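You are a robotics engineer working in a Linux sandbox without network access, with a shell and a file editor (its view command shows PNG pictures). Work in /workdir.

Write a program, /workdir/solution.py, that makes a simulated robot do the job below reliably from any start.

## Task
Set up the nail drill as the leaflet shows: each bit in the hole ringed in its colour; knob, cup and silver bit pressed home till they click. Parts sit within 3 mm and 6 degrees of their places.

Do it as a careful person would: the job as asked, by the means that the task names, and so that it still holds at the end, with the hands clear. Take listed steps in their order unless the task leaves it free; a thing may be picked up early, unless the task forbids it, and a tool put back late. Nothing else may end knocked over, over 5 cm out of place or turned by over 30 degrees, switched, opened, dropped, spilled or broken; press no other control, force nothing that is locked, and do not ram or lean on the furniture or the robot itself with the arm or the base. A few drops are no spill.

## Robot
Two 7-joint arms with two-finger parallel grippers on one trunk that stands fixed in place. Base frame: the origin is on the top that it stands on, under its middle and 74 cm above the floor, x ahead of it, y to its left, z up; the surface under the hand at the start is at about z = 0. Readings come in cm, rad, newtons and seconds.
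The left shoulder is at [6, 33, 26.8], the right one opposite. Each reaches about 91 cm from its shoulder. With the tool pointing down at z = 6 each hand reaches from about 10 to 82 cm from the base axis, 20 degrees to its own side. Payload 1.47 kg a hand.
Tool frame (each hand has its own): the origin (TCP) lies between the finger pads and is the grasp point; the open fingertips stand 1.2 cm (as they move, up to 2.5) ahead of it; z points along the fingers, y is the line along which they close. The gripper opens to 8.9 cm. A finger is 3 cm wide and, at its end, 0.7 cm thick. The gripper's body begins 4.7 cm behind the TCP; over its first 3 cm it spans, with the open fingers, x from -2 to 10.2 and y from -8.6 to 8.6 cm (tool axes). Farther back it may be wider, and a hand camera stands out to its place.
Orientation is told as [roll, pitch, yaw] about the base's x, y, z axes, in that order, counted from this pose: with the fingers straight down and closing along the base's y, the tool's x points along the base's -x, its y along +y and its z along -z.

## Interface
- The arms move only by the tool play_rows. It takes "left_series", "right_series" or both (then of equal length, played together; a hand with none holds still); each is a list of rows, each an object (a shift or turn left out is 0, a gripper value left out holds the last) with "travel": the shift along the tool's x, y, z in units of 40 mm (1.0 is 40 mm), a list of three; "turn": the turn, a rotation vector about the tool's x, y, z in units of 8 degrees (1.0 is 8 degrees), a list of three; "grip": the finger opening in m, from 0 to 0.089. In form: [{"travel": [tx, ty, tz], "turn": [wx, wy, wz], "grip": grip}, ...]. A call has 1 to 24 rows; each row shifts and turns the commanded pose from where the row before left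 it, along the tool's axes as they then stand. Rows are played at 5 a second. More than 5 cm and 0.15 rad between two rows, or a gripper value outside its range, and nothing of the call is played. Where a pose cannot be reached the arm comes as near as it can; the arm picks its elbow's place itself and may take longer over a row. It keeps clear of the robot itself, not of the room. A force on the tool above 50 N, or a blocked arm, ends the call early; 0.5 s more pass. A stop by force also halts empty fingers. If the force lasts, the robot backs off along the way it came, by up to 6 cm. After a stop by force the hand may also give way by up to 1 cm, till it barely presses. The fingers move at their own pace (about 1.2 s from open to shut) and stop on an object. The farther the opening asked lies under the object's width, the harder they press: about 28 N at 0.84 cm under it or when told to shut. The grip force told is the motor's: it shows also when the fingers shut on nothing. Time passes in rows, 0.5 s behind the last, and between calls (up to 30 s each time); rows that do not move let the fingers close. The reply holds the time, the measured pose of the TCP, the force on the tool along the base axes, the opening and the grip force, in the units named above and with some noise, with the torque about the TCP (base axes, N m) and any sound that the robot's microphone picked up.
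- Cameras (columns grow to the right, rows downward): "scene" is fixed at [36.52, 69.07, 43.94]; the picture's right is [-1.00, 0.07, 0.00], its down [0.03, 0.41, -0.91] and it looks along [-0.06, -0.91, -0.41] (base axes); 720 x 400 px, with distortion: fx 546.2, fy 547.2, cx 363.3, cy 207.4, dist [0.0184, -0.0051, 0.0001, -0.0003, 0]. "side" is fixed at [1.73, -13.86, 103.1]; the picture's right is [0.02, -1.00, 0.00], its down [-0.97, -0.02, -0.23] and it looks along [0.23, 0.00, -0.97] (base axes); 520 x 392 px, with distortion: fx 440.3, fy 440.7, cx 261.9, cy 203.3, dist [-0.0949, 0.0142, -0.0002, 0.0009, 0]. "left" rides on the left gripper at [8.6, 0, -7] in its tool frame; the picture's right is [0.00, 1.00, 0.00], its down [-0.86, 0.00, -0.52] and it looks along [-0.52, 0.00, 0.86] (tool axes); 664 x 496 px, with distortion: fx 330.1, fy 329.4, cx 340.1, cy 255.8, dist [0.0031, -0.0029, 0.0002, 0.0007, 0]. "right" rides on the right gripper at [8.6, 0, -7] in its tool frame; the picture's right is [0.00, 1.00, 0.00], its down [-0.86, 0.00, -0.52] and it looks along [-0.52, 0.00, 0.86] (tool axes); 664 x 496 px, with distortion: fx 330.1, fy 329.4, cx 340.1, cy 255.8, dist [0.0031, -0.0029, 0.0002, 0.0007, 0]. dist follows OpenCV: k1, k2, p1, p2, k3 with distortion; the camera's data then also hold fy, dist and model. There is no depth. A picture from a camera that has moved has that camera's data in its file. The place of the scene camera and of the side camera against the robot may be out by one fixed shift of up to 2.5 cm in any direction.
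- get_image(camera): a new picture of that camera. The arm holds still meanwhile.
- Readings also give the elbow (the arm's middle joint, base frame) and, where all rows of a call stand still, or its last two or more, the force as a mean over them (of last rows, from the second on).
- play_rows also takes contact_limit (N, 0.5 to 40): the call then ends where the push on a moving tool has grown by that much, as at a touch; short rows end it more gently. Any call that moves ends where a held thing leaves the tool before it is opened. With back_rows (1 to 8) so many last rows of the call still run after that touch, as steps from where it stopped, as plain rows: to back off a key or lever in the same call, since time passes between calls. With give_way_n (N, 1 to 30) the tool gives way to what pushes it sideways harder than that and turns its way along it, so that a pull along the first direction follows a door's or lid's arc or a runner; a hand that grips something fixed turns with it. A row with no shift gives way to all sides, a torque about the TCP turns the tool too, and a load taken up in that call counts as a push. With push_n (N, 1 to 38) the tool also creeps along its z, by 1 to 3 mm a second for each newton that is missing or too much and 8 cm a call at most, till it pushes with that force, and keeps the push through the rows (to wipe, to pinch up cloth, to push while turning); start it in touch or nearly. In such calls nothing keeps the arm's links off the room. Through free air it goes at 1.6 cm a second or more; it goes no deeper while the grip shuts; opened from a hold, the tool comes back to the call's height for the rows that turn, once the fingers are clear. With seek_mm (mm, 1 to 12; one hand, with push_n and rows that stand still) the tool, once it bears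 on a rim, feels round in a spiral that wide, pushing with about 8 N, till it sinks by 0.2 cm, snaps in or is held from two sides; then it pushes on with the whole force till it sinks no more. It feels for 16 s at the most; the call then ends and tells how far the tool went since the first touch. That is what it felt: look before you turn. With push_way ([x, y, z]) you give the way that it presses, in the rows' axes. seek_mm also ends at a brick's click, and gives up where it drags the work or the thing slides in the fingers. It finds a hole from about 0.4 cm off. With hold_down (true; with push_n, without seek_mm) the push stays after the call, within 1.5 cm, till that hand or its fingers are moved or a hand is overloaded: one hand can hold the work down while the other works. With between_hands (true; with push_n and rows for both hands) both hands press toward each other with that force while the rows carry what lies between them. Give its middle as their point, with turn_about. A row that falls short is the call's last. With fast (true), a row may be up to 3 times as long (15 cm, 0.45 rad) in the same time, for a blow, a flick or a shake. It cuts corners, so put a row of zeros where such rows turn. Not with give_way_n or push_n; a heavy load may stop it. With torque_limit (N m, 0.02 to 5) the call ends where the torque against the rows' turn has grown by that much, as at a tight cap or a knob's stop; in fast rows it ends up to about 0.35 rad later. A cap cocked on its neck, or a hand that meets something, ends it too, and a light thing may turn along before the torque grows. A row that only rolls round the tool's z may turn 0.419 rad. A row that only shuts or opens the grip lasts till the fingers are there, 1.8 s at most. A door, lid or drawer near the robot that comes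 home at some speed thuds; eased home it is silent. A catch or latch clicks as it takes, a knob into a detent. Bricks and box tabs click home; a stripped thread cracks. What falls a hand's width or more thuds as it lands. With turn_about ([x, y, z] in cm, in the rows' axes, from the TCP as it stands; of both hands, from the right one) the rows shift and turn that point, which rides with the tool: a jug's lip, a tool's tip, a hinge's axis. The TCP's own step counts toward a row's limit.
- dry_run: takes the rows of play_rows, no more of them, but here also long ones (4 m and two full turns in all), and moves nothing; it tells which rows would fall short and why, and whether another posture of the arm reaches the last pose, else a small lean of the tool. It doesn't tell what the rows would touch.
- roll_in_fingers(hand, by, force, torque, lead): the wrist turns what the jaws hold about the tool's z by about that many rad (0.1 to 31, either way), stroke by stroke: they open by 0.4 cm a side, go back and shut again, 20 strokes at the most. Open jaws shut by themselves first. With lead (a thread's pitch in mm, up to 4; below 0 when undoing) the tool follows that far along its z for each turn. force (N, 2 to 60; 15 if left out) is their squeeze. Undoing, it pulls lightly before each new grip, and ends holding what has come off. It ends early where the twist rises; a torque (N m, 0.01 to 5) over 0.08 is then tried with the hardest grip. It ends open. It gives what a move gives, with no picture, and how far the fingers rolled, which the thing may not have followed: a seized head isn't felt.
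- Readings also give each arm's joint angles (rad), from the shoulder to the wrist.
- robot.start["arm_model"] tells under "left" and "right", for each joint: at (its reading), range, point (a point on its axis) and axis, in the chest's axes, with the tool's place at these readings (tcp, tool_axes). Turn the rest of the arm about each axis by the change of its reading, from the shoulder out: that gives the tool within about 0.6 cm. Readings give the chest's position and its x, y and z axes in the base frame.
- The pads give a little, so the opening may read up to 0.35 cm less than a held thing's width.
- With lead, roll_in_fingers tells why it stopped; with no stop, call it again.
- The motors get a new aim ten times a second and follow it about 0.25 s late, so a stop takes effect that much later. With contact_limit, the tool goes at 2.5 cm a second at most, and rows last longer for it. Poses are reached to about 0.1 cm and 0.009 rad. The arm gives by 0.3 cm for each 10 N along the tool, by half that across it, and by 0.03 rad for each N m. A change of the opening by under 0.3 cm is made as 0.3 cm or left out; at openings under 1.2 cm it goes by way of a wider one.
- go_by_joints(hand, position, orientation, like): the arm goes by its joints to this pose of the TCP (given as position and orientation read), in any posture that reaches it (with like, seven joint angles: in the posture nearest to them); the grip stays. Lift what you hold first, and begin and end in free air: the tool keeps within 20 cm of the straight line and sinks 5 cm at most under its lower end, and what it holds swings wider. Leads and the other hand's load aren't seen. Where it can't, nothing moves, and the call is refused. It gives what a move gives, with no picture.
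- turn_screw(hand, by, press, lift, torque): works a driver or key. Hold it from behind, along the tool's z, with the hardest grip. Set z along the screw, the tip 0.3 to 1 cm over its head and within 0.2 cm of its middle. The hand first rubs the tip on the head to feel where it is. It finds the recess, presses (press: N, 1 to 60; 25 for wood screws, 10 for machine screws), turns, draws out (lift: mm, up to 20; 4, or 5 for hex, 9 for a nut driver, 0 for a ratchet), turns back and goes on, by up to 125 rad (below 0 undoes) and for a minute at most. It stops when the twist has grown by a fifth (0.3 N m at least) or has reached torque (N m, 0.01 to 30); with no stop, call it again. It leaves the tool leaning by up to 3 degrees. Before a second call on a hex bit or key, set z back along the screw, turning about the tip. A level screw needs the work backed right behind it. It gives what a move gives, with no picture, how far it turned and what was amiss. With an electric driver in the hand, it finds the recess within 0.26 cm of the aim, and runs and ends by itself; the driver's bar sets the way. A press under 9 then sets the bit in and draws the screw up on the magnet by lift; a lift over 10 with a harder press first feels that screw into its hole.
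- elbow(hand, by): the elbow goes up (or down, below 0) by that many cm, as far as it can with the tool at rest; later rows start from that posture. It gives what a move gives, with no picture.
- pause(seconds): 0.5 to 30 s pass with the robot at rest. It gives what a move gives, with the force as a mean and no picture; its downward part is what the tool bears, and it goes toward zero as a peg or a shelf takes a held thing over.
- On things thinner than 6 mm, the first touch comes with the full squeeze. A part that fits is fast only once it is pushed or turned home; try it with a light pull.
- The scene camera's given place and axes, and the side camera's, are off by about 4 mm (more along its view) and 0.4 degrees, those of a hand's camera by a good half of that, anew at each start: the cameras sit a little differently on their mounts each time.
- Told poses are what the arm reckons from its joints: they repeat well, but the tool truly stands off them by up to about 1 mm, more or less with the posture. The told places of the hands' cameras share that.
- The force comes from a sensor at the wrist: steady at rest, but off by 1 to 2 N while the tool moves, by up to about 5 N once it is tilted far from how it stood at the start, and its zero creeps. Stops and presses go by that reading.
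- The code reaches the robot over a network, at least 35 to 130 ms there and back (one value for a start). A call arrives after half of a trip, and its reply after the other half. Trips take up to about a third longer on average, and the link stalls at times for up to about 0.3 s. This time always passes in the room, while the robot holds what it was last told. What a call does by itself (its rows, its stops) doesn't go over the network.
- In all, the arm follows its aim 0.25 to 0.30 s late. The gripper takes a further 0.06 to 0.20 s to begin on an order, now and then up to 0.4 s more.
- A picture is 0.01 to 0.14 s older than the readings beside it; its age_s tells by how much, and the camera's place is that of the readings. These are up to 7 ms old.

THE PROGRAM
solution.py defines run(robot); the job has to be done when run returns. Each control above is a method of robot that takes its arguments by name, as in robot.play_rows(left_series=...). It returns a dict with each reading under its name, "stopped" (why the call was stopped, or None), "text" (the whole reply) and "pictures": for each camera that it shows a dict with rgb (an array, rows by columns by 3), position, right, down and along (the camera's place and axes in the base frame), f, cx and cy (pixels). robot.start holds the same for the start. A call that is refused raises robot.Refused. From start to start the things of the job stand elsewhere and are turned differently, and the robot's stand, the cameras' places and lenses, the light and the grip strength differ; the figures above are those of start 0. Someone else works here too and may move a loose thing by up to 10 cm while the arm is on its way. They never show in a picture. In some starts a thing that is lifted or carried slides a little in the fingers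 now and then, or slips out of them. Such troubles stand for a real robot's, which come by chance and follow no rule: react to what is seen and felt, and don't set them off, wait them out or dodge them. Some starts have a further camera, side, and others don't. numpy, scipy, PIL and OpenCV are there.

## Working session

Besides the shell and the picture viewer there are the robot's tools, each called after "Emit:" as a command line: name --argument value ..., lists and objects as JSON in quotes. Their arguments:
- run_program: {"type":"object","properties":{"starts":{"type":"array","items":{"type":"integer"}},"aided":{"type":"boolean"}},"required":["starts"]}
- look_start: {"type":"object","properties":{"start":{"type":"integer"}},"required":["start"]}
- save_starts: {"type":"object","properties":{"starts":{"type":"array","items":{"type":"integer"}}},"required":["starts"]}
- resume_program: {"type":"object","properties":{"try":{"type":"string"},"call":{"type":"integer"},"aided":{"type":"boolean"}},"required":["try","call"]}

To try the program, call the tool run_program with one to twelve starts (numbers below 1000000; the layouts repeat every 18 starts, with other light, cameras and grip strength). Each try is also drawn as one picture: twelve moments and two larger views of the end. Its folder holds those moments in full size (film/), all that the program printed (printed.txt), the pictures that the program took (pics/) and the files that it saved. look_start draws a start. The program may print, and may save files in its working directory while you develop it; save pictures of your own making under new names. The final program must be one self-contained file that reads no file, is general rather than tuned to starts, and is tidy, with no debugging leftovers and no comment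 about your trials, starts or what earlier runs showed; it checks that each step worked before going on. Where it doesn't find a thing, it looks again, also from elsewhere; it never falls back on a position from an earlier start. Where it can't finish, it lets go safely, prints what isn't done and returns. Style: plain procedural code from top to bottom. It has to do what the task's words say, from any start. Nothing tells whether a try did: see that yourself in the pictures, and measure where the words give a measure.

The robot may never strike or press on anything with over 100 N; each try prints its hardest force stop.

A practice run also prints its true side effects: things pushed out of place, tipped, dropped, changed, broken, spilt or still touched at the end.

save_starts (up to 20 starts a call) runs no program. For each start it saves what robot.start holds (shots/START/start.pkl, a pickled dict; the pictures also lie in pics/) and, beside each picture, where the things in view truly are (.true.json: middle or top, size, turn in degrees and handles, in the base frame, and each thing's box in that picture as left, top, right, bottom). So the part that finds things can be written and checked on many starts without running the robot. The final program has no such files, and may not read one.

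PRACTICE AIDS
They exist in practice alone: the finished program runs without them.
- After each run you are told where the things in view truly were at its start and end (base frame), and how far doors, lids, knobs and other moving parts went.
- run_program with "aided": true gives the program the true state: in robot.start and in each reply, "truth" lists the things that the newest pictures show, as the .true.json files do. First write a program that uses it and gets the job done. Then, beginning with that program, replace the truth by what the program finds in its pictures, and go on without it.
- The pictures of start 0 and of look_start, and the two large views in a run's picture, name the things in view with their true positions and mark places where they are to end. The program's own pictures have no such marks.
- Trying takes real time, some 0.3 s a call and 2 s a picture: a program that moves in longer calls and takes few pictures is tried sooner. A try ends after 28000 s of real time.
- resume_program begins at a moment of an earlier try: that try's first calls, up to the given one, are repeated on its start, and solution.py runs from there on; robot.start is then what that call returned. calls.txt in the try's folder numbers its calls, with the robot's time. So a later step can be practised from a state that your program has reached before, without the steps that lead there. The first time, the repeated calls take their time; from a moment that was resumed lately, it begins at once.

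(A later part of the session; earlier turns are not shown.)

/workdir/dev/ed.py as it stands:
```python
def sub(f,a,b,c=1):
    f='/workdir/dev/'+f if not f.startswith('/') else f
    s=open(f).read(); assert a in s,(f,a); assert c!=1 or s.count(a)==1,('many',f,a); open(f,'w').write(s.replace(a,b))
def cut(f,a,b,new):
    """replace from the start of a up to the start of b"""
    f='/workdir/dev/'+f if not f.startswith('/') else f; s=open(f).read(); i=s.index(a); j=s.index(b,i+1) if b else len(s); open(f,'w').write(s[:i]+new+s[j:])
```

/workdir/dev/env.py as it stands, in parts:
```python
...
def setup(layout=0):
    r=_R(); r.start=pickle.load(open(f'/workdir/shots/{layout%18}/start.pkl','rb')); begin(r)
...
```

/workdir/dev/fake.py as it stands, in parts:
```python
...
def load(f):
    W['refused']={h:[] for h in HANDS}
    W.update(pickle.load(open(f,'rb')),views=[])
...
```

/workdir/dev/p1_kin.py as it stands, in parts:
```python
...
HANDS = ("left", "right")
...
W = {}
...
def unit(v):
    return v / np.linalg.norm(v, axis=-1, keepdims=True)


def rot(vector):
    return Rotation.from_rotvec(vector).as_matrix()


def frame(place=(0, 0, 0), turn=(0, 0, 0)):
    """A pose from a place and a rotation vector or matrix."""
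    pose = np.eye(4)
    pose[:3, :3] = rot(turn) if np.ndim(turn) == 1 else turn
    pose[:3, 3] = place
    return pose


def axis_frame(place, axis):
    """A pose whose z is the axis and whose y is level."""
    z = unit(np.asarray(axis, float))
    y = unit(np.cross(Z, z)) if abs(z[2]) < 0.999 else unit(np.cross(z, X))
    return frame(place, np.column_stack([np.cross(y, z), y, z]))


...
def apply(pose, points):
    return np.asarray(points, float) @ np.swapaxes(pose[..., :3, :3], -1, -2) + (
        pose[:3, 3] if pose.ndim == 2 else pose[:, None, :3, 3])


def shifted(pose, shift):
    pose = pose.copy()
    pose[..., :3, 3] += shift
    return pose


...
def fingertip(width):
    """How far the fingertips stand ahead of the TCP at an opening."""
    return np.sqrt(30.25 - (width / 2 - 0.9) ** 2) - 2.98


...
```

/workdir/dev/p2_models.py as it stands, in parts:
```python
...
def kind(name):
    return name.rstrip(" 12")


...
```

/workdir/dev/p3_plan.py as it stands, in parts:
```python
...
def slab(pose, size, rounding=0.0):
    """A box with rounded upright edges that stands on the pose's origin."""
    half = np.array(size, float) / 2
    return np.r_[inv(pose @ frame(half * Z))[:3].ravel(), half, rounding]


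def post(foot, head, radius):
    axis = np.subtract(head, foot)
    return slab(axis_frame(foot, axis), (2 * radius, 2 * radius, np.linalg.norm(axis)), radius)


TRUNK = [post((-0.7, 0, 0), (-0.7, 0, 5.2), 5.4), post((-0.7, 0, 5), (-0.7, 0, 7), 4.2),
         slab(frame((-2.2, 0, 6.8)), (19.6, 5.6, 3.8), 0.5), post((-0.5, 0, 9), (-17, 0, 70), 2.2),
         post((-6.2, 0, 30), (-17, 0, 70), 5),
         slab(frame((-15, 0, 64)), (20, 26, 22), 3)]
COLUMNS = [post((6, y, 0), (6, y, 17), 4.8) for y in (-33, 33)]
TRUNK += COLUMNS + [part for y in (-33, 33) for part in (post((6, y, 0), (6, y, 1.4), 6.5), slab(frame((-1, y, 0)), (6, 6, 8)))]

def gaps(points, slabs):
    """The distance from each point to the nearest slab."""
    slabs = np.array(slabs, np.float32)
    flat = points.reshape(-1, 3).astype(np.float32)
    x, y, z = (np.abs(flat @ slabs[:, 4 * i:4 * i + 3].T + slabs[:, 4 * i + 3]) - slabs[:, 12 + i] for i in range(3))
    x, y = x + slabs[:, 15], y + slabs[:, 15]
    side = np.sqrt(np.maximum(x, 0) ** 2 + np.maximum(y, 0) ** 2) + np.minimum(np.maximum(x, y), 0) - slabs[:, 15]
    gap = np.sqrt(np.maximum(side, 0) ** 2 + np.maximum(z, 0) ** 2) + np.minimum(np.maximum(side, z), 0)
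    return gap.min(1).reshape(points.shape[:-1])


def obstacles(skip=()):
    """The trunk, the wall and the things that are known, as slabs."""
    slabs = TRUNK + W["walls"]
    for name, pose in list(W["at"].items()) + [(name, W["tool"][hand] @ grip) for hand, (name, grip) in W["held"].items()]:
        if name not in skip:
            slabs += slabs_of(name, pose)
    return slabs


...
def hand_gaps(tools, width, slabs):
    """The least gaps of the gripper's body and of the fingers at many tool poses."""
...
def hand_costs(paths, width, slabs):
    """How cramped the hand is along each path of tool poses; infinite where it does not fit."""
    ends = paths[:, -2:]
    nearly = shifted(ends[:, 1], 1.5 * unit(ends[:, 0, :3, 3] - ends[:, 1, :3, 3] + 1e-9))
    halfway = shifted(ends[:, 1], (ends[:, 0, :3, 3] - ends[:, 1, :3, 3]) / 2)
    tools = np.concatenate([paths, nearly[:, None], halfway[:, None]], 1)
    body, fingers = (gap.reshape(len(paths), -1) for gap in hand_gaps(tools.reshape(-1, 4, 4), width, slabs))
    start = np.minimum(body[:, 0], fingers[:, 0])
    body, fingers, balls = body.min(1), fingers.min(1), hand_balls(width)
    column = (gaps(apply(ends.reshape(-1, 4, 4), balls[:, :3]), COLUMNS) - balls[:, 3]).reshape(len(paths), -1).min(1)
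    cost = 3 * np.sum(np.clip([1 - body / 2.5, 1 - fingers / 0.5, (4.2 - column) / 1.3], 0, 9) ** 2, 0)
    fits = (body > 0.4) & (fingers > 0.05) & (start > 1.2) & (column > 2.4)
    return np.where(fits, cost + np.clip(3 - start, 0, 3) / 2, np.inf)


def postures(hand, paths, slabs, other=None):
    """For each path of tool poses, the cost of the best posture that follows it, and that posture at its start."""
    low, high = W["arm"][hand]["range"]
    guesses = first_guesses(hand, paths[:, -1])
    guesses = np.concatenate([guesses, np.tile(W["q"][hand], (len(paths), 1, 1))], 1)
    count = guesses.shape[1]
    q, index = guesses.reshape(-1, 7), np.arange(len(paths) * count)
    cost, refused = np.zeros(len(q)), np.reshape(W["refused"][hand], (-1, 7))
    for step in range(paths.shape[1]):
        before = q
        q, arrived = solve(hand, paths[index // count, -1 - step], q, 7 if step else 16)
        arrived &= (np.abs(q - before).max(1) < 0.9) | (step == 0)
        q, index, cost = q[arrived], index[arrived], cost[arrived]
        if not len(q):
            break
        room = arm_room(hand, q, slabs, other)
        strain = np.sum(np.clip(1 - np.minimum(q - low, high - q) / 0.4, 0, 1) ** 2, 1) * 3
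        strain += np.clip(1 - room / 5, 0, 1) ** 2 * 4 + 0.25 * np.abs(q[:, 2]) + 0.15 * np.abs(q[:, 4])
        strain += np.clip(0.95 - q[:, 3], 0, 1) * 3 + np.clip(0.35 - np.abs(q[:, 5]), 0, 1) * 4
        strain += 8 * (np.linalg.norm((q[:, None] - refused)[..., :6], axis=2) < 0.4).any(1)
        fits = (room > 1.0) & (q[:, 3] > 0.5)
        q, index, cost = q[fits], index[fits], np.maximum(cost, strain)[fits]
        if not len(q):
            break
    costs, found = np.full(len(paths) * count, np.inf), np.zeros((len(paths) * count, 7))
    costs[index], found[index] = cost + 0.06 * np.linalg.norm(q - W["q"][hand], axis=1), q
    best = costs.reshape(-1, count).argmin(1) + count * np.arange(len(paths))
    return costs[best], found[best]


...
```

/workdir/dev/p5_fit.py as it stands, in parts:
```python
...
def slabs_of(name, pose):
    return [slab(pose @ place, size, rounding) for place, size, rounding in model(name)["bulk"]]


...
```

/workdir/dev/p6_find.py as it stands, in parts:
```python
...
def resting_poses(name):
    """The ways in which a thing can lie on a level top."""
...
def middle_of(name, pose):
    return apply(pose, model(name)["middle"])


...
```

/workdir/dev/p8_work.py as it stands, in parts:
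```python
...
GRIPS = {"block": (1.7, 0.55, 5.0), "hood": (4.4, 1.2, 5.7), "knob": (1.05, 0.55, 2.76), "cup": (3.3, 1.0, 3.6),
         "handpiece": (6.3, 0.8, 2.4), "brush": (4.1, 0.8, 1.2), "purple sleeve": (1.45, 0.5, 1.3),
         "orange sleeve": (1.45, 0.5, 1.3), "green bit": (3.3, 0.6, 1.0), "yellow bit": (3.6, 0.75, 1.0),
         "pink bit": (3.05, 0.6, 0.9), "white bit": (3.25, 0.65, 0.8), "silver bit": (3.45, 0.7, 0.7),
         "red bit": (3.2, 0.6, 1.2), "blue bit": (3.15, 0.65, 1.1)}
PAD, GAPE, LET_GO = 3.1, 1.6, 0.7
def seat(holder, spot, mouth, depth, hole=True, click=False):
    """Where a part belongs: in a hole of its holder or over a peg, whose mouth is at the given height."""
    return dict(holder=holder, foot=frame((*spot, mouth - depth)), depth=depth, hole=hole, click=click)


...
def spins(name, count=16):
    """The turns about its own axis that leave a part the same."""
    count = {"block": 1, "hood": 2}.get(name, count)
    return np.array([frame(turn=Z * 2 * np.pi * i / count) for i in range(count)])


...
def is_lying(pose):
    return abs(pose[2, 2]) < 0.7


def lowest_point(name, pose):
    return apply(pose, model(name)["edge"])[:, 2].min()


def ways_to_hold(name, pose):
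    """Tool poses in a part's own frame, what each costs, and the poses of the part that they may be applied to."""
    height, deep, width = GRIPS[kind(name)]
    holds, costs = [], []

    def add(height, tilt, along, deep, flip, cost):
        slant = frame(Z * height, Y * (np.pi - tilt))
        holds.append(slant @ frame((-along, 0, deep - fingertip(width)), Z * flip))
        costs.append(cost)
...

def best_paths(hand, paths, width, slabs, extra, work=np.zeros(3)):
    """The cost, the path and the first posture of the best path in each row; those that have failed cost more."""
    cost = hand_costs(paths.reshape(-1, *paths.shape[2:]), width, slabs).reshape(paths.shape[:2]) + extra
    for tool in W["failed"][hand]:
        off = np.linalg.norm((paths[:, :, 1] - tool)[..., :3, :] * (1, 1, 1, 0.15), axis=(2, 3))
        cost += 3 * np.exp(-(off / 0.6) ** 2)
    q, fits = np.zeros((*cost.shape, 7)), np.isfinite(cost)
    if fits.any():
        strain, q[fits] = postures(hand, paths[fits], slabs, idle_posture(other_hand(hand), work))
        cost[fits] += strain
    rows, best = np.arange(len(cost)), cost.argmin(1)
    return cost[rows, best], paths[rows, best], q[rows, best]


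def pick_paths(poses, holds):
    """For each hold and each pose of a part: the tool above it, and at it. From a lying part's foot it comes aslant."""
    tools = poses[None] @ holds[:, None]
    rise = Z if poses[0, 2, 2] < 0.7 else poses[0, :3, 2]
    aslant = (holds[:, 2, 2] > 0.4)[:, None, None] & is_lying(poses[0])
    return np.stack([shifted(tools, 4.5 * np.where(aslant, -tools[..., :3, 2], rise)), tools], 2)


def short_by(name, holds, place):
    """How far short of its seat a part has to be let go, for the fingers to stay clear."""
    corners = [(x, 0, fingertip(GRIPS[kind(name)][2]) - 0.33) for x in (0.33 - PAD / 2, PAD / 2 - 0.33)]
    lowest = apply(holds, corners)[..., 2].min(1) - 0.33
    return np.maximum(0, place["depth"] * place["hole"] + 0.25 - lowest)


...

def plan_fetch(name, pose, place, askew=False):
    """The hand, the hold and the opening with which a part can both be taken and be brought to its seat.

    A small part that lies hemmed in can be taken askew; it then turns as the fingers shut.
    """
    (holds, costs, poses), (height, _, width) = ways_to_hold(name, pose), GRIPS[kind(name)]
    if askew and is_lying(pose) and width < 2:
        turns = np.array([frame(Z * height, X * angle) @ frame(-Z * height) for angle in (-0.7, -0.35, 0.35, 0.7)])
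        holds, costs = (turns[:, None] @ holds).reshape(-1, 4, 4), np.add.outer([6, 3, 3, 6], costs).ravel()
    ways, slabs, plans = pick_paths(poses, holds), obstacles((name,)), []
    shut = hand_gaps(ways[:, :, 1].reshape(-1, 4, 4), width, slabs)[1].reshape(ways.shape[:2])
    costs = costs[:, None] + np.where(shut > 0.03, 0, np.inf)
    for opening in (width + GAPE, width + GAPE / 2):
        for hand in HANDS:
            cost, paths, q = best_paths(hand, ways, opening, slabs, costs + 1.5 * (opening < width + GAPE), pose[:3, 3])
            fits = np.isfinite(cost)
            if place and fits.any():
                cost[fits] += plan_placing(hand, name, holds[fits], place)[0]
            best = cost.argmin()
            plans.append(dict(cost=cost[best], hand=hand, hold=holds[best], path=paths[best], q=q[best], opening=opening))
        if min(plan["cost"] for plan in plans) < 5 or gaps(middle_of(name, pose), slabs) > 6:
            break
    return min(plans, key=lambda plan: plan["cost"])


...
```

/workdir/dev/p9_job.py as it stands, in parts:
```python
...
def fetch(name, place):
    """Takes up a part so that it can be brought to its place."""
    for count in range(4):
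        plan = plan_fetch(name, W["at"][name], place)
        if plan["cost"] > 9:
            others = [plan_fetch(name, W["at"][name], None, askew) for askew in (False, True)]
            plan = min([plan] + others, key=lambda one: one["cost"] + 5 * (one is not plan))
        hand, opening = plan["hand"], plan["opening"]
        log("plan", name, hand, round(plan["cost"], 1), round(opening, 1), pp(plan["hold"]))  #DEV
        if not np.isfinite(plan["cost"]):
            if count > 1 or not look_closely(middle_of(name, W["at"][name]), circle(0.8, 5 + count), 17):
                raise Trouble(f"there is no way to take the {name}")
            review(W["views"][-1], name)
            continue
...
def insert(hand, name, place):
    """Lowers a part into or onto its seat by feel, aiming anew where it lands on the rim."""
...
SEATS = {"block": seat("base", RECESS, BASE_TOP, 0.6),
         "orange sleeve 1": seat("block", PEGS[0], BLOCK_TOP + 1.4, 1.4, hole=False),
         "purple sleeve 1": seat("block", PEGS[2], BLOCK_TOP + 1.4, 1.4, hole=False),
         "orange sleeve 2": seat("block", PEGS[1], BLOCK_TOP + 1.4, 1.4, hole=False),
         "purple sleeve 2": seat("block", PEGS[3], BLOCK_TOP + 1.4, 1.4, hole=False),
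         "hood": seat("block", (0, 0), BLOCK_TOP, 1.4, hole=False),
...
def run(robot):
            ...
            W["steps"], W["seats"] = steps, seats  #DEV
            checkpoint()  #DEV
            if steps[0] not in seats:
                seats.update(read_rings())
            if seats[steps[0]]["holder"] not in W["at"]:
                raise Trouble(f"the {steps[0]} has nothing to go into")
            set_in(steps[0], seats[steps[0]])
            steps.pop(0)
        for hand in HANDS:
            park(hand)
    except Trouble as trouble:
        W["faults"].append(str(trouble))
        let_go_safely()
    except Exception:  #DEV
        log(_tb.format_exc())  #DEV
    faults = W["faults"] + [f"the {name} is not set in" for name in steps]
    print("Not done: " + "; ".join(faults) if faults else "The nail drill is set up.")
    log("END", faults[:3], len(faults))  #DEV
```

```bash
cd /workdir && mkdir -p bak && cp dev/p[0-9]_*.py bak/ && python - <<'EOF'
import sys; sys.path.insert(0,'dev')
from ed import *
cut('p3_plan.py','COLUMNS = [post','def gaps','''TRUNK += [part for y in (-33, 33) for part in (post((6, y, 0), (6, y, 17), 4.8), post((6, y, 0), (6, y, 1.4), 6.5),
                                               slab(frame((-1, y, 0)), (6, 6, 8)))]
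# The zones round the arms' columns that the robot keeps its hands out of.
KEEP_OUT = [zone for y in (-33, 33) for zone in (slab(frame((4.65, y, 3.15)), (20, 14, 6.8), 7),
                                                 post((6.7, y, 3.15), (6.7, y, 17), 6))]


''')
sub('p3_plan.py','slabs = TRUNK + W["walls"]','slabs = TRUNK + KEEP_OUT + W["walls"]')
cut('p3_plan.py','    ends = paths[:, -2:]\n','def postures','''    high, low = paths[:, 0], paths[:, 1]
    rise = high[:, :3, 3] - low[:, :3, 3]
    tools = np.stack([high, low] + [shifted(low, step) for step in (rise / 2, 1.5 * unit(rise), 0.6 * Z)], 1)
    body, fingers = (gap.reshape(len(paths), -1) for gap in hand_gaps(tools.reshape(-1, 4, 4), width, slabs))
    start, body, fingers = np.minimum(body[:, 0], fingers[:, 0]), body.min(1), fingers.min(1)
    cost = 3 * np.sum(np.clip([1 - body / 2.5, 1 - fingers / 0.5], 0, 9) ** 2, 0) + np.clip(3 - start, 0, 3) / 2
    return np.where((body > 0.4) & (fingers > 0.05) & (start > 1.2), cost, np.inf)


''')
cut('p8_work.py','def pick_paths','def short_by','''def pick_paths(poses, holds):
    """For each hold and each pose of a part: the tool above it, and at it.

    The hand comes aslant from a lying part's foot, and to a part on the table by one of the columns.
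    """
    tools, upright = poses[None] @ holds[:, None], poses[0, 2, 2] > 0.7
    by_column = gaps(poses[0, :3, 3] * (1, 1, 0) + 4 * Z, KEEP_OUT) < 5 and not (upright and poses[0, 2, 3] > 0.2)
    aslant = (holds[:, 2, 2] > 0.4)[:, None, None] & is_lying(poses[0]) | by_column
    return np.stack([shifted(tools, 4.5 * np.where(aslant, -tools[..., :3, 2], poses[0, :3, 2] if upright else Z)), tools], 2)


''')
EOF
grep -n "hand_costs" dev/p*.py | cut -c1-150
cat > dev/t57.py <<'EOF'
exec(open('/workdir/dev/fake.py').read())
# near-column sweep: cost of a plan
setup(8); load('/workdir/runs/024_start62/c0031.pkl')
keep_at={n:p for n,p in W['at'].items() if n in('base','leaflet')}
keep_at['block']=keep_at['base']@SEATS['block']['foot']
for name,lying in [a.split(':') for a in sys.argv[1:]]:
    print(name,lying)
    for r in (8.5,9.2,10,11,12.5):
        row=[]
        for b in (-1.2,-0.6,0,0.6,1.2,1.8):
            cs=[]
            for yaw in ((0,) if lying=='u' else np.arange(4)*np.pi/2+0.3):
                rest=[p for p in resting_poses(name) if is_lying(p)==(lying=='l') and p[2,2]>-0.7 and lowest_point(name,p)<0.1][0]
                p=frame(turn=Z*(b+yaw))@rest; mid=middle_of(name,p)
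                p=shifted(p,(np.array((6,-33,0))+(r+ (GRIPS[kind(name)][2]-1.3)/2)*(rot(Z*b)@X)-mid)*(1,1,0))
                W['at']=dict(keep_at); W['at'][name]=p; W['in']={'block':'base'}
                if name=='block': W['in']={}
                plan=plan_fetch(name,p,None); tag=''
                if plan['cost']>9:
                    o=plan_fetch(name,p,None,True)
                    if o['cost']<plan['cost']: plan=o; tag='a'
                cs.append(f"{plan['hand'][0]}{plan['cost']:.0f}{tag}" if np.isfinite(plan['cost']) else '--')
            row.append('/'.join(cs))
        print(f'  r{r:5}',' '.join(f'{c:>{6 if lying=="u" else 17}}' for c in row))
EOF
time python dev/t57.py "purple sleeve 1:u" knob:u cup:u "purple sleeve 1:l" "blue bit:l" "red bit:l"
```

```text
dev/p3_plan.py:117:def hand_costs(paths, width, slabs):
dev/p8_work.py:82:    cost = hand_costs(paths.reshape(-1, *paths.shape[2:]), width, slabs).reshape(paths.shape[:2]) + extra
dev/p9_job.py:73:                hand_costs(path, opening, obstacles((name,)))[0]):
dev/p9_job.py:310:        if not has_slid(hand, grip) and np.isfinite(hand_costs(path, W["width"][hand] + LET_GO, obstacles((name,)))[0]):
purple sleeve 1 u
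  r  8.5     --     --     --     --     --     --
  r  9.2     r4     --     --     --     l3     l3
  r   10     r4     r5     l3     r7     l3     l3
  r   11     r3     r4     l3     l3     l3     l3
  r 12.5     r2     r2     l2     l2     l2     l2
knob u
  r  8.5     r7     r8     l5     --     l4     l5
  r  9.2     r5     r7     l4     --     l4     l4
  r   10     r5     r5     l4     l5     l4     l4
  r   11     r3     r3     l3     l3     l2     l2
  r 12.5     r2     r2     l1     l2     l2     l2
cup u
  r  8.5     r6     --     --     --     l3     l4
  r  9.2     r5     r5     l3     r6     l3     l3
  r   10     r4     r4     l3     l4     l3     l3
  r   11     r3     r3     l2     l2     l2     l2
  r 12.5     r2     r2     l2     l2     l2     l2
purple sleeve 1 l
  r  8.5     --/--/--/r12a       --/--/--/--       --/--/--/--       --/--/--/--       --/--/--/l9   --/--/l15a/r16a
  r  9.2   r11a/r4/r11a/r9       --/--/--/--       --/--/--/--       --/--/--/--     --/l2/l13a/l4    r9a/l5/r9a/l9a
  r   10      r6/r2/r7a/r4     --/r3/r10a/r6     --/l6a/--/l8a     l13a/l5/--/r7     r9a/l2/l9a/l3      l3/l3/r7a/l7
  r   11       r3/r2/r5/r2       r3/r2/r5/r3      r5/l4/r8a/l6     l6a/l4/l8a/l6     l6a/l2/l6a/l2       l2/l3/r5/l4
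  r 12.5       r2/r2/r2/r2       r2/r2/r2/r2       r2/l2/r4/l3      r6/l4/r6a/l6       l3/l2/l5/l2       l2/l2/l2/l4
blue bit l
  r  8.5       --/r4/--/--       --/--/--/--       --/--/--/--       --/--/--/--       --/l2/--/--       --/l6/--/--
  r  9.2      r7a/r2/--/--       --/r5/--/--      --/r7a/--/--       --/l5/--/--       --/l2/--/--       l4/l3/--/--
  r   10       r3/r2/--/--       r5/r2/--/--       --/l5/--/--       --/l5/--/--    l8a/l2/r16a/--     l3/l3/l14a/--
  r   11      r3/r2/r7a/r6      r3/r2/r9a/--       r3/l3/--/--    l6a/l4/l12a/--     l7a/l2/l7a/l4    l2/l2/r6a/r10a
  r 12.5       r2/r2/r2/r2       r2/r2/r4/r2     r3/l2/r6a/r6a     r4/l3/l8a/l6a      l3/l2/l6a/l2       l2/l2/l2/l6
red bit l
  r  8.5       --/r3/--/--       --/--/--/--       --/--/--/--       --/--/--/--       --/l2/--/--       --/l6/--/--
  r  9.2      r7a/r2/--/--       --/r3/--/--      --/l6a/--/--       --/l4/--/--       --/l2/--/--       l4/l3/--/--
  r   10       r3/r2/--/--       r5/r2/--/--       --/l5/--/--       --/l4/--/--    l8a/l2/r11a/--     l3/l3/l11a/--
  r   11      r2/r2/r5a/r6      r3/r2/r8a/--       r3/l3/--/--    l6a/l4/l11a/--     l6a/l2/l6a/l3     l2/l2/r5a/l8a
  r 12.5       r2/r2/r2/r2       r2/r2/r4/r2     r2/l2/r5a/r5a     r4/l2/r7a/l5a      l3/l2/l5a/l2       l2/l2/l2/l5
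real	1m0.948s
user	1m45.248s
sys	0m8.251s
```

```bash
cd /workdir && cat dev/p2_models.py
```

```text
# ---------------------------------------------------------------- the things

# A thing is made of pieces. A piece is a profile of (radius, height, colour of the band that ends there),
# swept round a rectangular core; it stands as it does in the finished set-up, with its foot at the origin.

def piece(profile, core=(0, 0), at=(0, 0, 0), turn=(0, 0, 0), solid=True, outer=True):
    return dict(profile=profile, core=np.array(core, float), place=frame(at, turn), solid=solid, outer=solid and outer)


def box(length, width, height, rounding, colour, top=None, **where):
    core = (length / 2 - rounding, width / 2 - rounding)
    profile = [(-min(core), 0, ""), (rounding, 0, colour), (rounding, height, colour), (-min(core), height, top or colour)]
    return piece(profile, core, **where)


def mark(at, bands, core=(0, 0)):
    """Flat bands on a top: the radius at which each begins and its colour."""
    ends = [radius for radius, _ in bands[1:]] + [-min(core)]
    profile = [(bands[0][0] + 0.1, 0, ""), (bands[0][0], 0, "")]
    return piece(profile + [(end, 0, colour) for end, (_, colour) in zip(ends, bands)], core, at, solid=False)


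def turned(colour, *outline):
    """A solid of revolution from radii and heights."""
    return piece([(0, outline[0][1], "")] + [(r, z, colour) for r, z in outline] + [(0, outline[-1][1], colour)])


def bit(colour, *head):
    return [turned("steel", (0.09, 0), (0.15, 0.08), (0.15, head[0][1])), turned(colour, *head)]


def sleeve(colour):
    return [piece([(0, 0, ""), (0.53, 0, "hollow")]
                  + [(r, z, colour) for r, z in ((0.65, 0), (0.65, 1.58), (0.57, 1.77), (0.38, 1.88), (0, 1.9))])]


BASE_TOP, BLOCK_TOP = 5.0, 2.0
RECESS, SHAFT, WELL, BRUSH_HOLE = (-3.8, 2.0), (8.55, -3.9), (8.55, 2.4), (-10.0, -4.0)
HOLES = [(x, y) for y in (1.5, -1.5) for x in (-5.8, -2.9, 0.0)]
PEGS = [(x, y) for y in (1.5, -1.5) for x in (2.9, 5.8)]
RACK_SLOTS, RACK_TOP, RACK_DEPTH = [-11.2 + 3.2 * i for i in range(8)], 2.0, 1.4
LEAN = np.radians(32)

SHAPES = {
    "finger": [box(2.92, 3.6, 0.2, 0.27, "dark", at=(0, -1.9, 0)), box(3.15, 3.8, 0.49, 0.33, "dark", at=(0, -1.9, 0.2)),
               box(1.55, 4.5, 0.69, 0.55, "dark", at=(0, -3.04, 0.69))],
    "base": [box(25, 13, BASE_TOP, 0.65, "shade", "white"),
             mark((-0.8, -3.9, BASE_TOP), [(0.01, "dark")], (5.48, 1.48)),
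             mark((*RECESS, BASE_TOP), [(0.1, "shade")], (7.48, 2.48)),
             mark((*WELL, BASE_TOP), [(1.85, "shade")]), mark((*BRUSH_HOLE, BASE_TOP), [(0.65, "dark")]),
             piece([(0.3, 0, ""), (0.3, 1.0, ""), (0, 1.0, "")], at=(*SHAFT, BASE_TOP))],
    "leaflet": [box(42, 31, 0.4, 0.05, "print", at=(0, 8.3, 13.1), turn=X * (np.pi / 2 - LEAN)),
                box(42, 10, 7, 0.05, "", at=(0, 9.5, 0)), box(42, 5, 16, 0.05, "", at=(0, 13.5, 0)),
                box(42, 19, 1, 0.05, "", at=(0, 10, 0))],
    "rack": [box(26, 4.4, RACK_TOP, 0.3, "plank", "wood")]
            + [mark((x, 0, RACK_TOP), [(0.31, "funnel")]) for x in RACK_SLOTS[1:-1]],
    "rest": [box(8, 4, 0.6, 0.1, "grey")]
            + [box(1.1, 3.2, 1.35, 0.05, "", at=(x, 0, 0)) for x in (-3.2, 3.2)],
    "block": [box(15, 5, BLOCK_TOP, 0.3, "slate")]
             + [mark((x, y, BLOCK_TOP), [(0.755, "ring"), (0.333, "hole")]) for x, y in HOLES]
             + [piece([(0.51, 0, ""), (0.51, 1.08, "slate"), (0.36, 1.4, "slate"), (0, 1.4, "grey")],
                      at=(x, y, BLOCK_TOP), outer=False) for x, y in PEGS],
    "hood": [box(15.7, 5.7, 5.5, 0.1, "clear")],
    "green bit": bit("green", (0.4, 2.63), (0.5, 2.8), (0.5, 3.7), (0.42, 4.15), (0.27, 4.5), (0.08, 4.7)),
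    "yellow bit": bit("yellow", (0.45, 2.6), (0.5, 2.72), (0.5, 4.28), (0.43, 4.4)),
    "pink bit": bit("pink", (0.41, 2.63), (0.45, 2.8), (0.45, 3.35), (0.22, 4.22), (0.1, 4.3)),
    "white bit": bit("shade", (0.28, 2.63), (0.36, 2.85), (0.4, 3.42), (0.31, 3.9), (0.07, 4.4)),
    "blue bit": bit("blue", *[(0.55 * np.sin(a), 3.15 - 0.55 * np.cos(a)) for a in np.linspace(0.28, 3.0, 10)]),
    "red bit": bit("red", (0.55, 2.6), (0.6, 2.72), (0.6, 3.6), (0.55, 3.7)),
    "silver bit": bit("steel", (0.3, 2.63), (0.35, 2.75), (0.35, 4.0), (0.28, 4.1)),
    "brush": [turned("magenta", (0.53, 0), (0.6, 0.17), (0.6, 4.58), (0.5, 4.72)), turned("brass", (0.48, 4.72), (0.57, 6.2))],
    "purple sleeve": sleeve("purple"),
    "orange sleeve": sleeve("orange"),
    "knob": [piece([(0, 0, ""), (1.38, 0, "knurl"), (1.38, 1.3, "knurl"), (1.35, 1.5, "rose"), (1.2, 1.65, "rose"),
                    (0, 1.7, "rose")])],
    "cup": [piece([(0, 0, ""), (1.72, 0, "dark"), (1.8, 0.08, "rim"), (1.8, 0.36, "rim"), (1.8, 4.27, "dark"),
                   (1.65, 4.4, "dark"), (1.25, 4.4, "dark"), (0, 4.4, "hole")])],
    "handpiece": [turned("rose", (1.1, 0), (1.2, 0.12), (1.2, 7.8)),
                  piece([(1.2, 7.8, ""), (1.13, 9.0, "dark"), (0.92, 10.35, "dark"), (0.9, 10.4, "")]),
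                  piece([(0.86, 10.4, ""), (0.72, 11.88, "steel"), (0.66, 12, "steel"), (0.29, 12, "steel"),
                         (0.175, 11.88, "funnel"), (0, 11.88, "hole")])],
}

# The colour by which each thing is looked for.
KEYS = {"base": "white", "leaflet": "print", "rack": "wood", "rest": "grey", "block": "slate", "hood": "clear",
        "white bit": "shade", "silver bit": "steel", "brush": "magenta", "knob": "rose", "cup": "dark", "handpiece": "rose"}
KEYS.update({name: name.split()[0] for name in SHAPES if name not in KEYS})
# The ways in which each thing can rest: its tilt in degrees, and its height over the top; first as it is laid out.
RESTS = {name: [(0, 0)] for name in SHAPES}
RESTS.update({name: [(84, 0)] for name in SHAPES if name.endswith("bit")})
RESTS.update({name: [(0, 0), (90, 0), (180, 0)] for name in ("knob", "purple sleeve", "orange sleeve")})
RESTS.update({"red bit": [(90, 0), (81, 0)], "blue bit": [(82.5, 0)], "brush": [(90, 0)], "cup": [(90, 0), (0, 0), (180, 0)],
              "handpiece": [(90, 0.6), (90, 0)]})
BENEATH = {"handpiece": ("rest",)}
TOPS = {"base": BASE_TOP, "block": BLOCK_TOP, "hood": 5.5}
# How far a thing on a level top may be off its first estimate: three shifts and three turns.
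ON_TOP = (1, 1, 0.02, 0, 0, 0.3)
IN_HOLE = (0.2, 0.2, 0.03, 0.06, 0.06, 0)
RACKED = ["green bit", "yellow bit", "pink bit", "brush", "red bit", "blue bit", "white bit", "silver bit"]


def outline(core, radius, step):
    """Points round a rounded rectangle: their share of the core and their outward direction."""
    share, outward = [], []
    corners = np.array([(1, 1), (-1, 1), (-1, -1), (1, -1), (1, 1)])
    arc = 8 if radius > 0.45 else 4 if radius > 0.12 else 1
    for k in range(4):
        angles = np.pi / 2 * (k + np.arange(arc + 1) / arc)
        straight = int(np.ceil(2 * core[k % 2] / step))
        share += [corners[k]] * arc + list(np.linspace(corners[k], corners[k + 1], straight, endpoint=False))
        outward += [(np.cos(a), np.sin(a)) for a in list(angles[:-1]) + [angles[-1]] * straight]
    return np.array(share, float), np.array(outward)


def mesh(part):
    """The faces of a piece and those of its edges that can show in a picture."""
    core, profile = part["core"], part["profile"]
    radius = max(r for r, _, _ in profile)
    step = np.clip((core.max() + radius) / 7, 0.22, 2.0)
    rings, colours = [profile[0][:2]], []
    for (r0, z0, _), (r1, z1, colour) in zip(profile, profile[1:]):
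        count = int(np.hypot(r1 - r0, z1 - z0) / step + 0.999)
        rings += list(np.linspace((r0, z0), (r1, z1), count + 1)[1:])
        colours += [colour] * count
    r, z = np.array(rings).T[..., None, None]
    share, outward = outline(core, radius, step)
    flat = share * np.maximum(core + np.minimum(r, 0), 0) + outward * np.maximum(r, 0)
    corner = apply(part["place"], np.concatenate([flat, z + 0 * flat[..., :1]], -1))
    after = np.roll(corner, -1, 1)
    centre = (corner[1:] + corner[:-1] + after[1:] + after[:-1]) / 4
    area = np.linalg.norm(np.cross(after[1:] - corner[:-1], corner[1:] - after[:-1]), axis=-1) / 2
    side = unit(outward + np.roll(outward, -1, 0)) * np.diff(z, axis=0)
    normal = unit(np.concatenate([side, -np.diff(r, axis=0) + 0 * side[..., :1]], -1)) @ part["place"][:3, :3].T
    colour = np.broadcast_to(np.array(colours)[:, None], area.shape)
    face = np.arange(area.size).reshape(area.shape)
    start = np.vstack([corner[1:-1].reshape(-1, 3), after[:-1].reshape(-1, 3)])
    end = np.vstack([after[1:-1].reshape(-1, 3), after[1:].reshape(-1, 3)])
    one, two = np.r_[face[:-1].ravel(), face.ravel()], np.r_[face[1:].ravel(), np.roll(face, -1, 1).ravel()]
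    centre, normal, colour = centre.reshape(-1, 3), normal.reshape(-1, 3), colour.ravel()
    bend = np.sum(normal[one] * normal[two], 1)
    drawn = (colour[one] != "") | (colour[two] != "")
    sharp = (colour[one] != colour[two]) | (bend < 0.6)
    keep = drawn & (sharp | (bend < 0.9999)) & (np.linalg.norm(end - start, axis=1) > 0.01)
    return dict(centre=centre, normal=normal, colour=colour, area=area.ravel(), edge=(start + end)[keep] / 2,
                along=(end - start)[keep], one=normal[one[keep]], two=normal[two[keep]], sharp=sharp[keep],
                outer=np.full(keep.sum(), part["outer"]))


def kind(name):
    return name.rstrip(" 12")


def model(name):
    """The pieces of a thing joined, with the boxes that hold them and a few points on its skin."""
    models = W.setdefault("models", {})
    if kind(name) not in models:
        parts = SHAPES[kind(name)]
        meshes = [mesh(part) for part in parts]
        joined = {key: np.concatenate([one[key] for one in meshes]) for key in meshes[0]}
        joined["bulk"], owners = [], []
        for part in parts:
            radii, heights = np.array([band[:2] for band in part["profile"]]).T
            owners.append(len(joined["bulk"]) if part["solid"] else 0)
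            if part["solid"]:
                size = (*(2 * (part["core"] + radii.max())), np.ptp(heights))
                joined["bulk"].append((part["place"] @ frame(Z * heights.min()), size, radii.max()))
        joined["slabs"] = [slab(*bulk) for bulk in joined["bulk"]]
        joined["edge owner"] = np.repeat(owners, [len(one["edge"]) for one in meshes])
        joined["face owner"] = np.repeat(owners, [len(one["centre"]) for one in meshes])
        joined["skin"] = joined["edge"][np.linspace(0, len(joined["edge"]) - 1, 80).astype(int)]
        joined["middle"] = (joined["centre"].min(0) + joined["centre"].max(0)) / 2
        joined["reach"] = np.linalg.norm(joined["edge"] - joined["middle"], axis=1).max()
        models[kind(name)] = joined
    return models[kind(name)]
```

```bash
cd /workdir && python - <<'EOF'
import sys; sys.path.insert(0,'dev')
from ed import *
cut('p8_work.py','def ways_to_hold','def best_paths','''def ways_to_hold(name, pose, makeshift):
    """Tool poses in a part's own frame, what each costs, and the poses of the part that they may be applied to.

    Makeshift holds are for a part that is hemmed in: at the pads' edge, or askew, so that it turns as the fingers shut.
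    """
    height, deep, width = GRIPS[kind(name)]
    holds, costs = [], []

    def add(height, tilt, along, deep, flip, cost):
        for twist in (-0.7, -0.35, 0.35, 0.7) if makeshift and is_lying(pose) and width < 2 else (0,):
            slant = frame(Z * height, X * twist) @ frame(turn=Y * (np.pi - tilt))
            holds.append(slant @ frame((-along, 0, deep - fingertip(width)), Z * flip))
            costs.append(cost + 8 * abs(twist))

    if pose[2, 2] > 0.7:
        for tilt in np.radians([-22, 22, -35, 35] if makeshift else [0, -15, 15, -30, 30, -45]):
            for flip in (0, np.pi) if name == "block" else (0,):
                add(height + 0.7 * abs(tilt) * makeshift, tilt, -np.sign(tilt) * makeshift, deep, flip, 4 * abs(tilt))
    if pose[2, 2] < -0.7:
        for tilt in np.radians([135, 225]):
            add(0.3 * height, tilt, 0, 0.5 * deep, 0, 1)
    if holds:
        return np.array(holds), np.array(costs), pose @ spins(name)
    pose = axis_frame(pose[:3, 3], pose[:3, 2])
    above = apply(pose, Z * height)[2] - lowest_point(name, pose) - (0.3 if width > 2 else 0.05)
    deep = min(deep, 0.65 * above)
    for lean in np.radians([-45, -30, -18, -8, 8, 16, 24, 32, 40, 48, 56]):
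        sine = abs(np.sin(lean))
        inset = (above + 0.33 * (sine + np.cos(lean) - 1) - deep * np.cos(lean)) / sine
        along, tilt = np.sign(lean) * (min(inset, 2.2) - PAD / 2), np.arccos(pose[2, 2]) - lean
        for flip in (0, np.pi) if inset > 0.4 else ():
            add(height, tilt, along, deep, flip, 0.5 * (flip == 0))
            if lean < -0.2 and not name.endswith("bit"):
                add(height / 3, tilt, along, deep, flip, 2)
            if inset > 1.1 and width < 2:
                add(height, tilt, np.sign(lean) * (0.6 - PAD / 2), deep, flip, 1.5)
    return np.array(holds), np.array(costs), pose[None]


''')
cut('p8_work.py','def plan_fetch','        for hand in HANDS:\n            cost, paths, q = best_paths(hand, ways','''def plan_fetch(name, pose, place, makeshift=False):
    """The hand, the hold and the opening with which a part can both be taken and be brought to its seat."""
    (holds, costs, poses), width = ways_to_hold(name, pose, makeshift), GRIPS[kind(name)][2]
    ways, slabs, plans = pick_paths(poses, holds), obstacles((name,)), []
    tools = ways[:, :, 1].reshape(-1, 4, 4)
    for opening in (width + GAPE, width + GAPE / 2):
        free = hand_gaps(tools, width, slabs)[1] > 0.03
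        if makeshift:
            free &= hand_gaps(tools, opening, slabs_of(name, pose))[1] > 0.03
        extra = np.where(free.reshape(ways.shape[:2]), costs[:, None], np.inf) + 1.5 * (opening < width + GAPE)
''')
sub('p8_work.py','best_paths(hand, ways, opening, slabs, costs + 1.5 * (opening < width + GAPE), pose[:3, 3])','best_paths(hand, ways, opening, slabs, extra, pose[:3, 3])')
sub('p9_job.py','[plan_fetch(name, W["at"][name], None, askew) for askew in (False, True)]','[plan_fetch(name, W["at"][name], None, makeshift) for makeshift in (False, True)]')
EOF
grep -n "ways_to_hold" dev/p*.py; time python dev/t57.py "purple sleeve 1:u" knob:u cup:l handpiece:l "blue bit:l" "red bit:l"
```

```text
dev/p8_work.py:45:def ways_to_hold(name, pose, makeshift):
dev/p8_work.py:132:    (holds, costs, poses), width = ways_to_hold(name, pose, makeshift), GRIPS[kind(name)][2]
purple sleeve 1 u
  r  8.5    r5a     --     --     --    l4a    l4a
  r  9.2     r4    r4a    l3a    l5a     l3     l3
  r   10     r4     r5     l3     r7     l3     l3
  r   11     r3     r4     l3     l3     l3     l3
  r 12.5     r2     r2     l2     l2     l2     l2
knob u
  r  8.5     r7     r8     l5    l5a     l4     l5
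  r  9.2     r5     r7     l4    l5a     l4     l4
  r   10     r5     r5     l4     l5     l4     l4
  r   11     r3     r3     l3     l3     l2     l2
  r 12.5     r2     r2     l1     l2     l2     l2
cup l
  r  8.5       --/r1/--/r3       --/r2/--/r5       --/l3/--/l5       --/l2/--/l4       --/l1/--/l3       --/l2/--/l4
  r  9.2       r4/r1/--/r3       --/r1/--/r3       --/l2/--/l4       --/l2/--/l4       --/l1/--/l2       l3/l1/--/l3
  r   10       r1/r1/r4/r2       r5/r1/r7/r3       --/l2/--/l4       --/l2/--/l4       --/l1/--/l1       l1/l1/l3/l3
  r   11       r1/r1/r3/r1       r1/r1/r3/r1       r2/l1/r4/l4       r5/l1/r9/l5       l3/l1/l5/l1       l1/l1/l2/l3
  r 12.5       r1/r1/r1/r1       r1/r1/r1/r1       r1/l1/r3/l2       r4/l1/l7/l4       l1/l1/l2/l1       l1/l1/l0/l2
handpiece l
  r  8.5       --/--/r3/r3       --/--/r5/r3       --/--/--/l5       --/--/--/l5       --/l2/--/l3       --/--/l3/l3
  r  9.2       --/r2/r3/r3       --/--/r4/r3       --/--/r7/l5       --/l6/r7/l4       --/l1/r5/l2       --/l4/l3/l3
  r   10       r5/r1/r3/r2       --/r1/r3/r3       --/l4/r4/l4       --/l4/r4/l3       --/l1/l4/l1       l2/l2/l2/l3
  r   11       r1/r1/r3/r1       r2/r1/r3/r1       r4/l2/r3/l4       --/l2/l4/l4       --/l1/l3/l1       l1/l1/l2/l4
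  r 12.5       r1/r1/r1/r1       r1/r1/r1/r1       r1/l1/r1/l3       r5/l1/r6/l4       l5/l1/l2/l1       l1/l1/l0/l2
blue bit l
  r  8.5       --/r4/--/--       --/--/--/--       --/--/--/--       --/--/--/--       --/l2/--/--       --/l6/--/--
  r  9.2      r7a/r2/--/--       --/r5/--/--      --/r7a/--/--       --/l5/--/--       --/l2/--/--       l4/l3/--/--
  r   10       r3/r2/--/--       r5/r2/--/--       --/l5/--/--       --/l5/--/--    l8a/l2/r15a/--     l3/l3/l14a/--
  r   11      r3/r2/r6a/r6      r3/r2/r9a/--       r3/l3/--/--    l6a/l4/l11a/--     l6a/l2/l7a/l4    l2/l2/r6a/r10a
  r 12.5       r2/r2/r2/r2       r2/r2/r4/r2     r3/l2/r6a/r6a     r4/l3/l8a/l6a      l3/l2/l6a/l2       l2/l2/l2/l6
red bit l
  r  8.5       --/r3/--/--       --/--/--/--       --/--/--/--       --/--/--/--       --/l2/--/--       --/l6/--/--
  r  9.2      r6a/r2/--/--       --/r3/--/--      --/l6a/--/--       --/l4/--/--       --/l2/--/--       l4/l3/--/--
  r   10       r3/r2/--/--       r5/r2/--/--       --/l5/--/--       --/l4/--/--    l8a/l2/r11a/--     l3/l3/l11a/--
  r   11      r2/r2/r5a/r6      r3/r2/r7a/--       r3/l3/--/--    l5a/l4/l11a/--     l6a/l2/l6a/l3     l2/l2/r5a/l7a
  r 12.5       r2/r2/r2/r2       r2/r2/r4/r2     r2/l2/r5a/r5a     r4/l2/r7a/l5a      l3/l2/l5a/l2       l2/l2/l2/l5
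real	0m53.826s
user	1m28.659s
sys	0m5.497s
```

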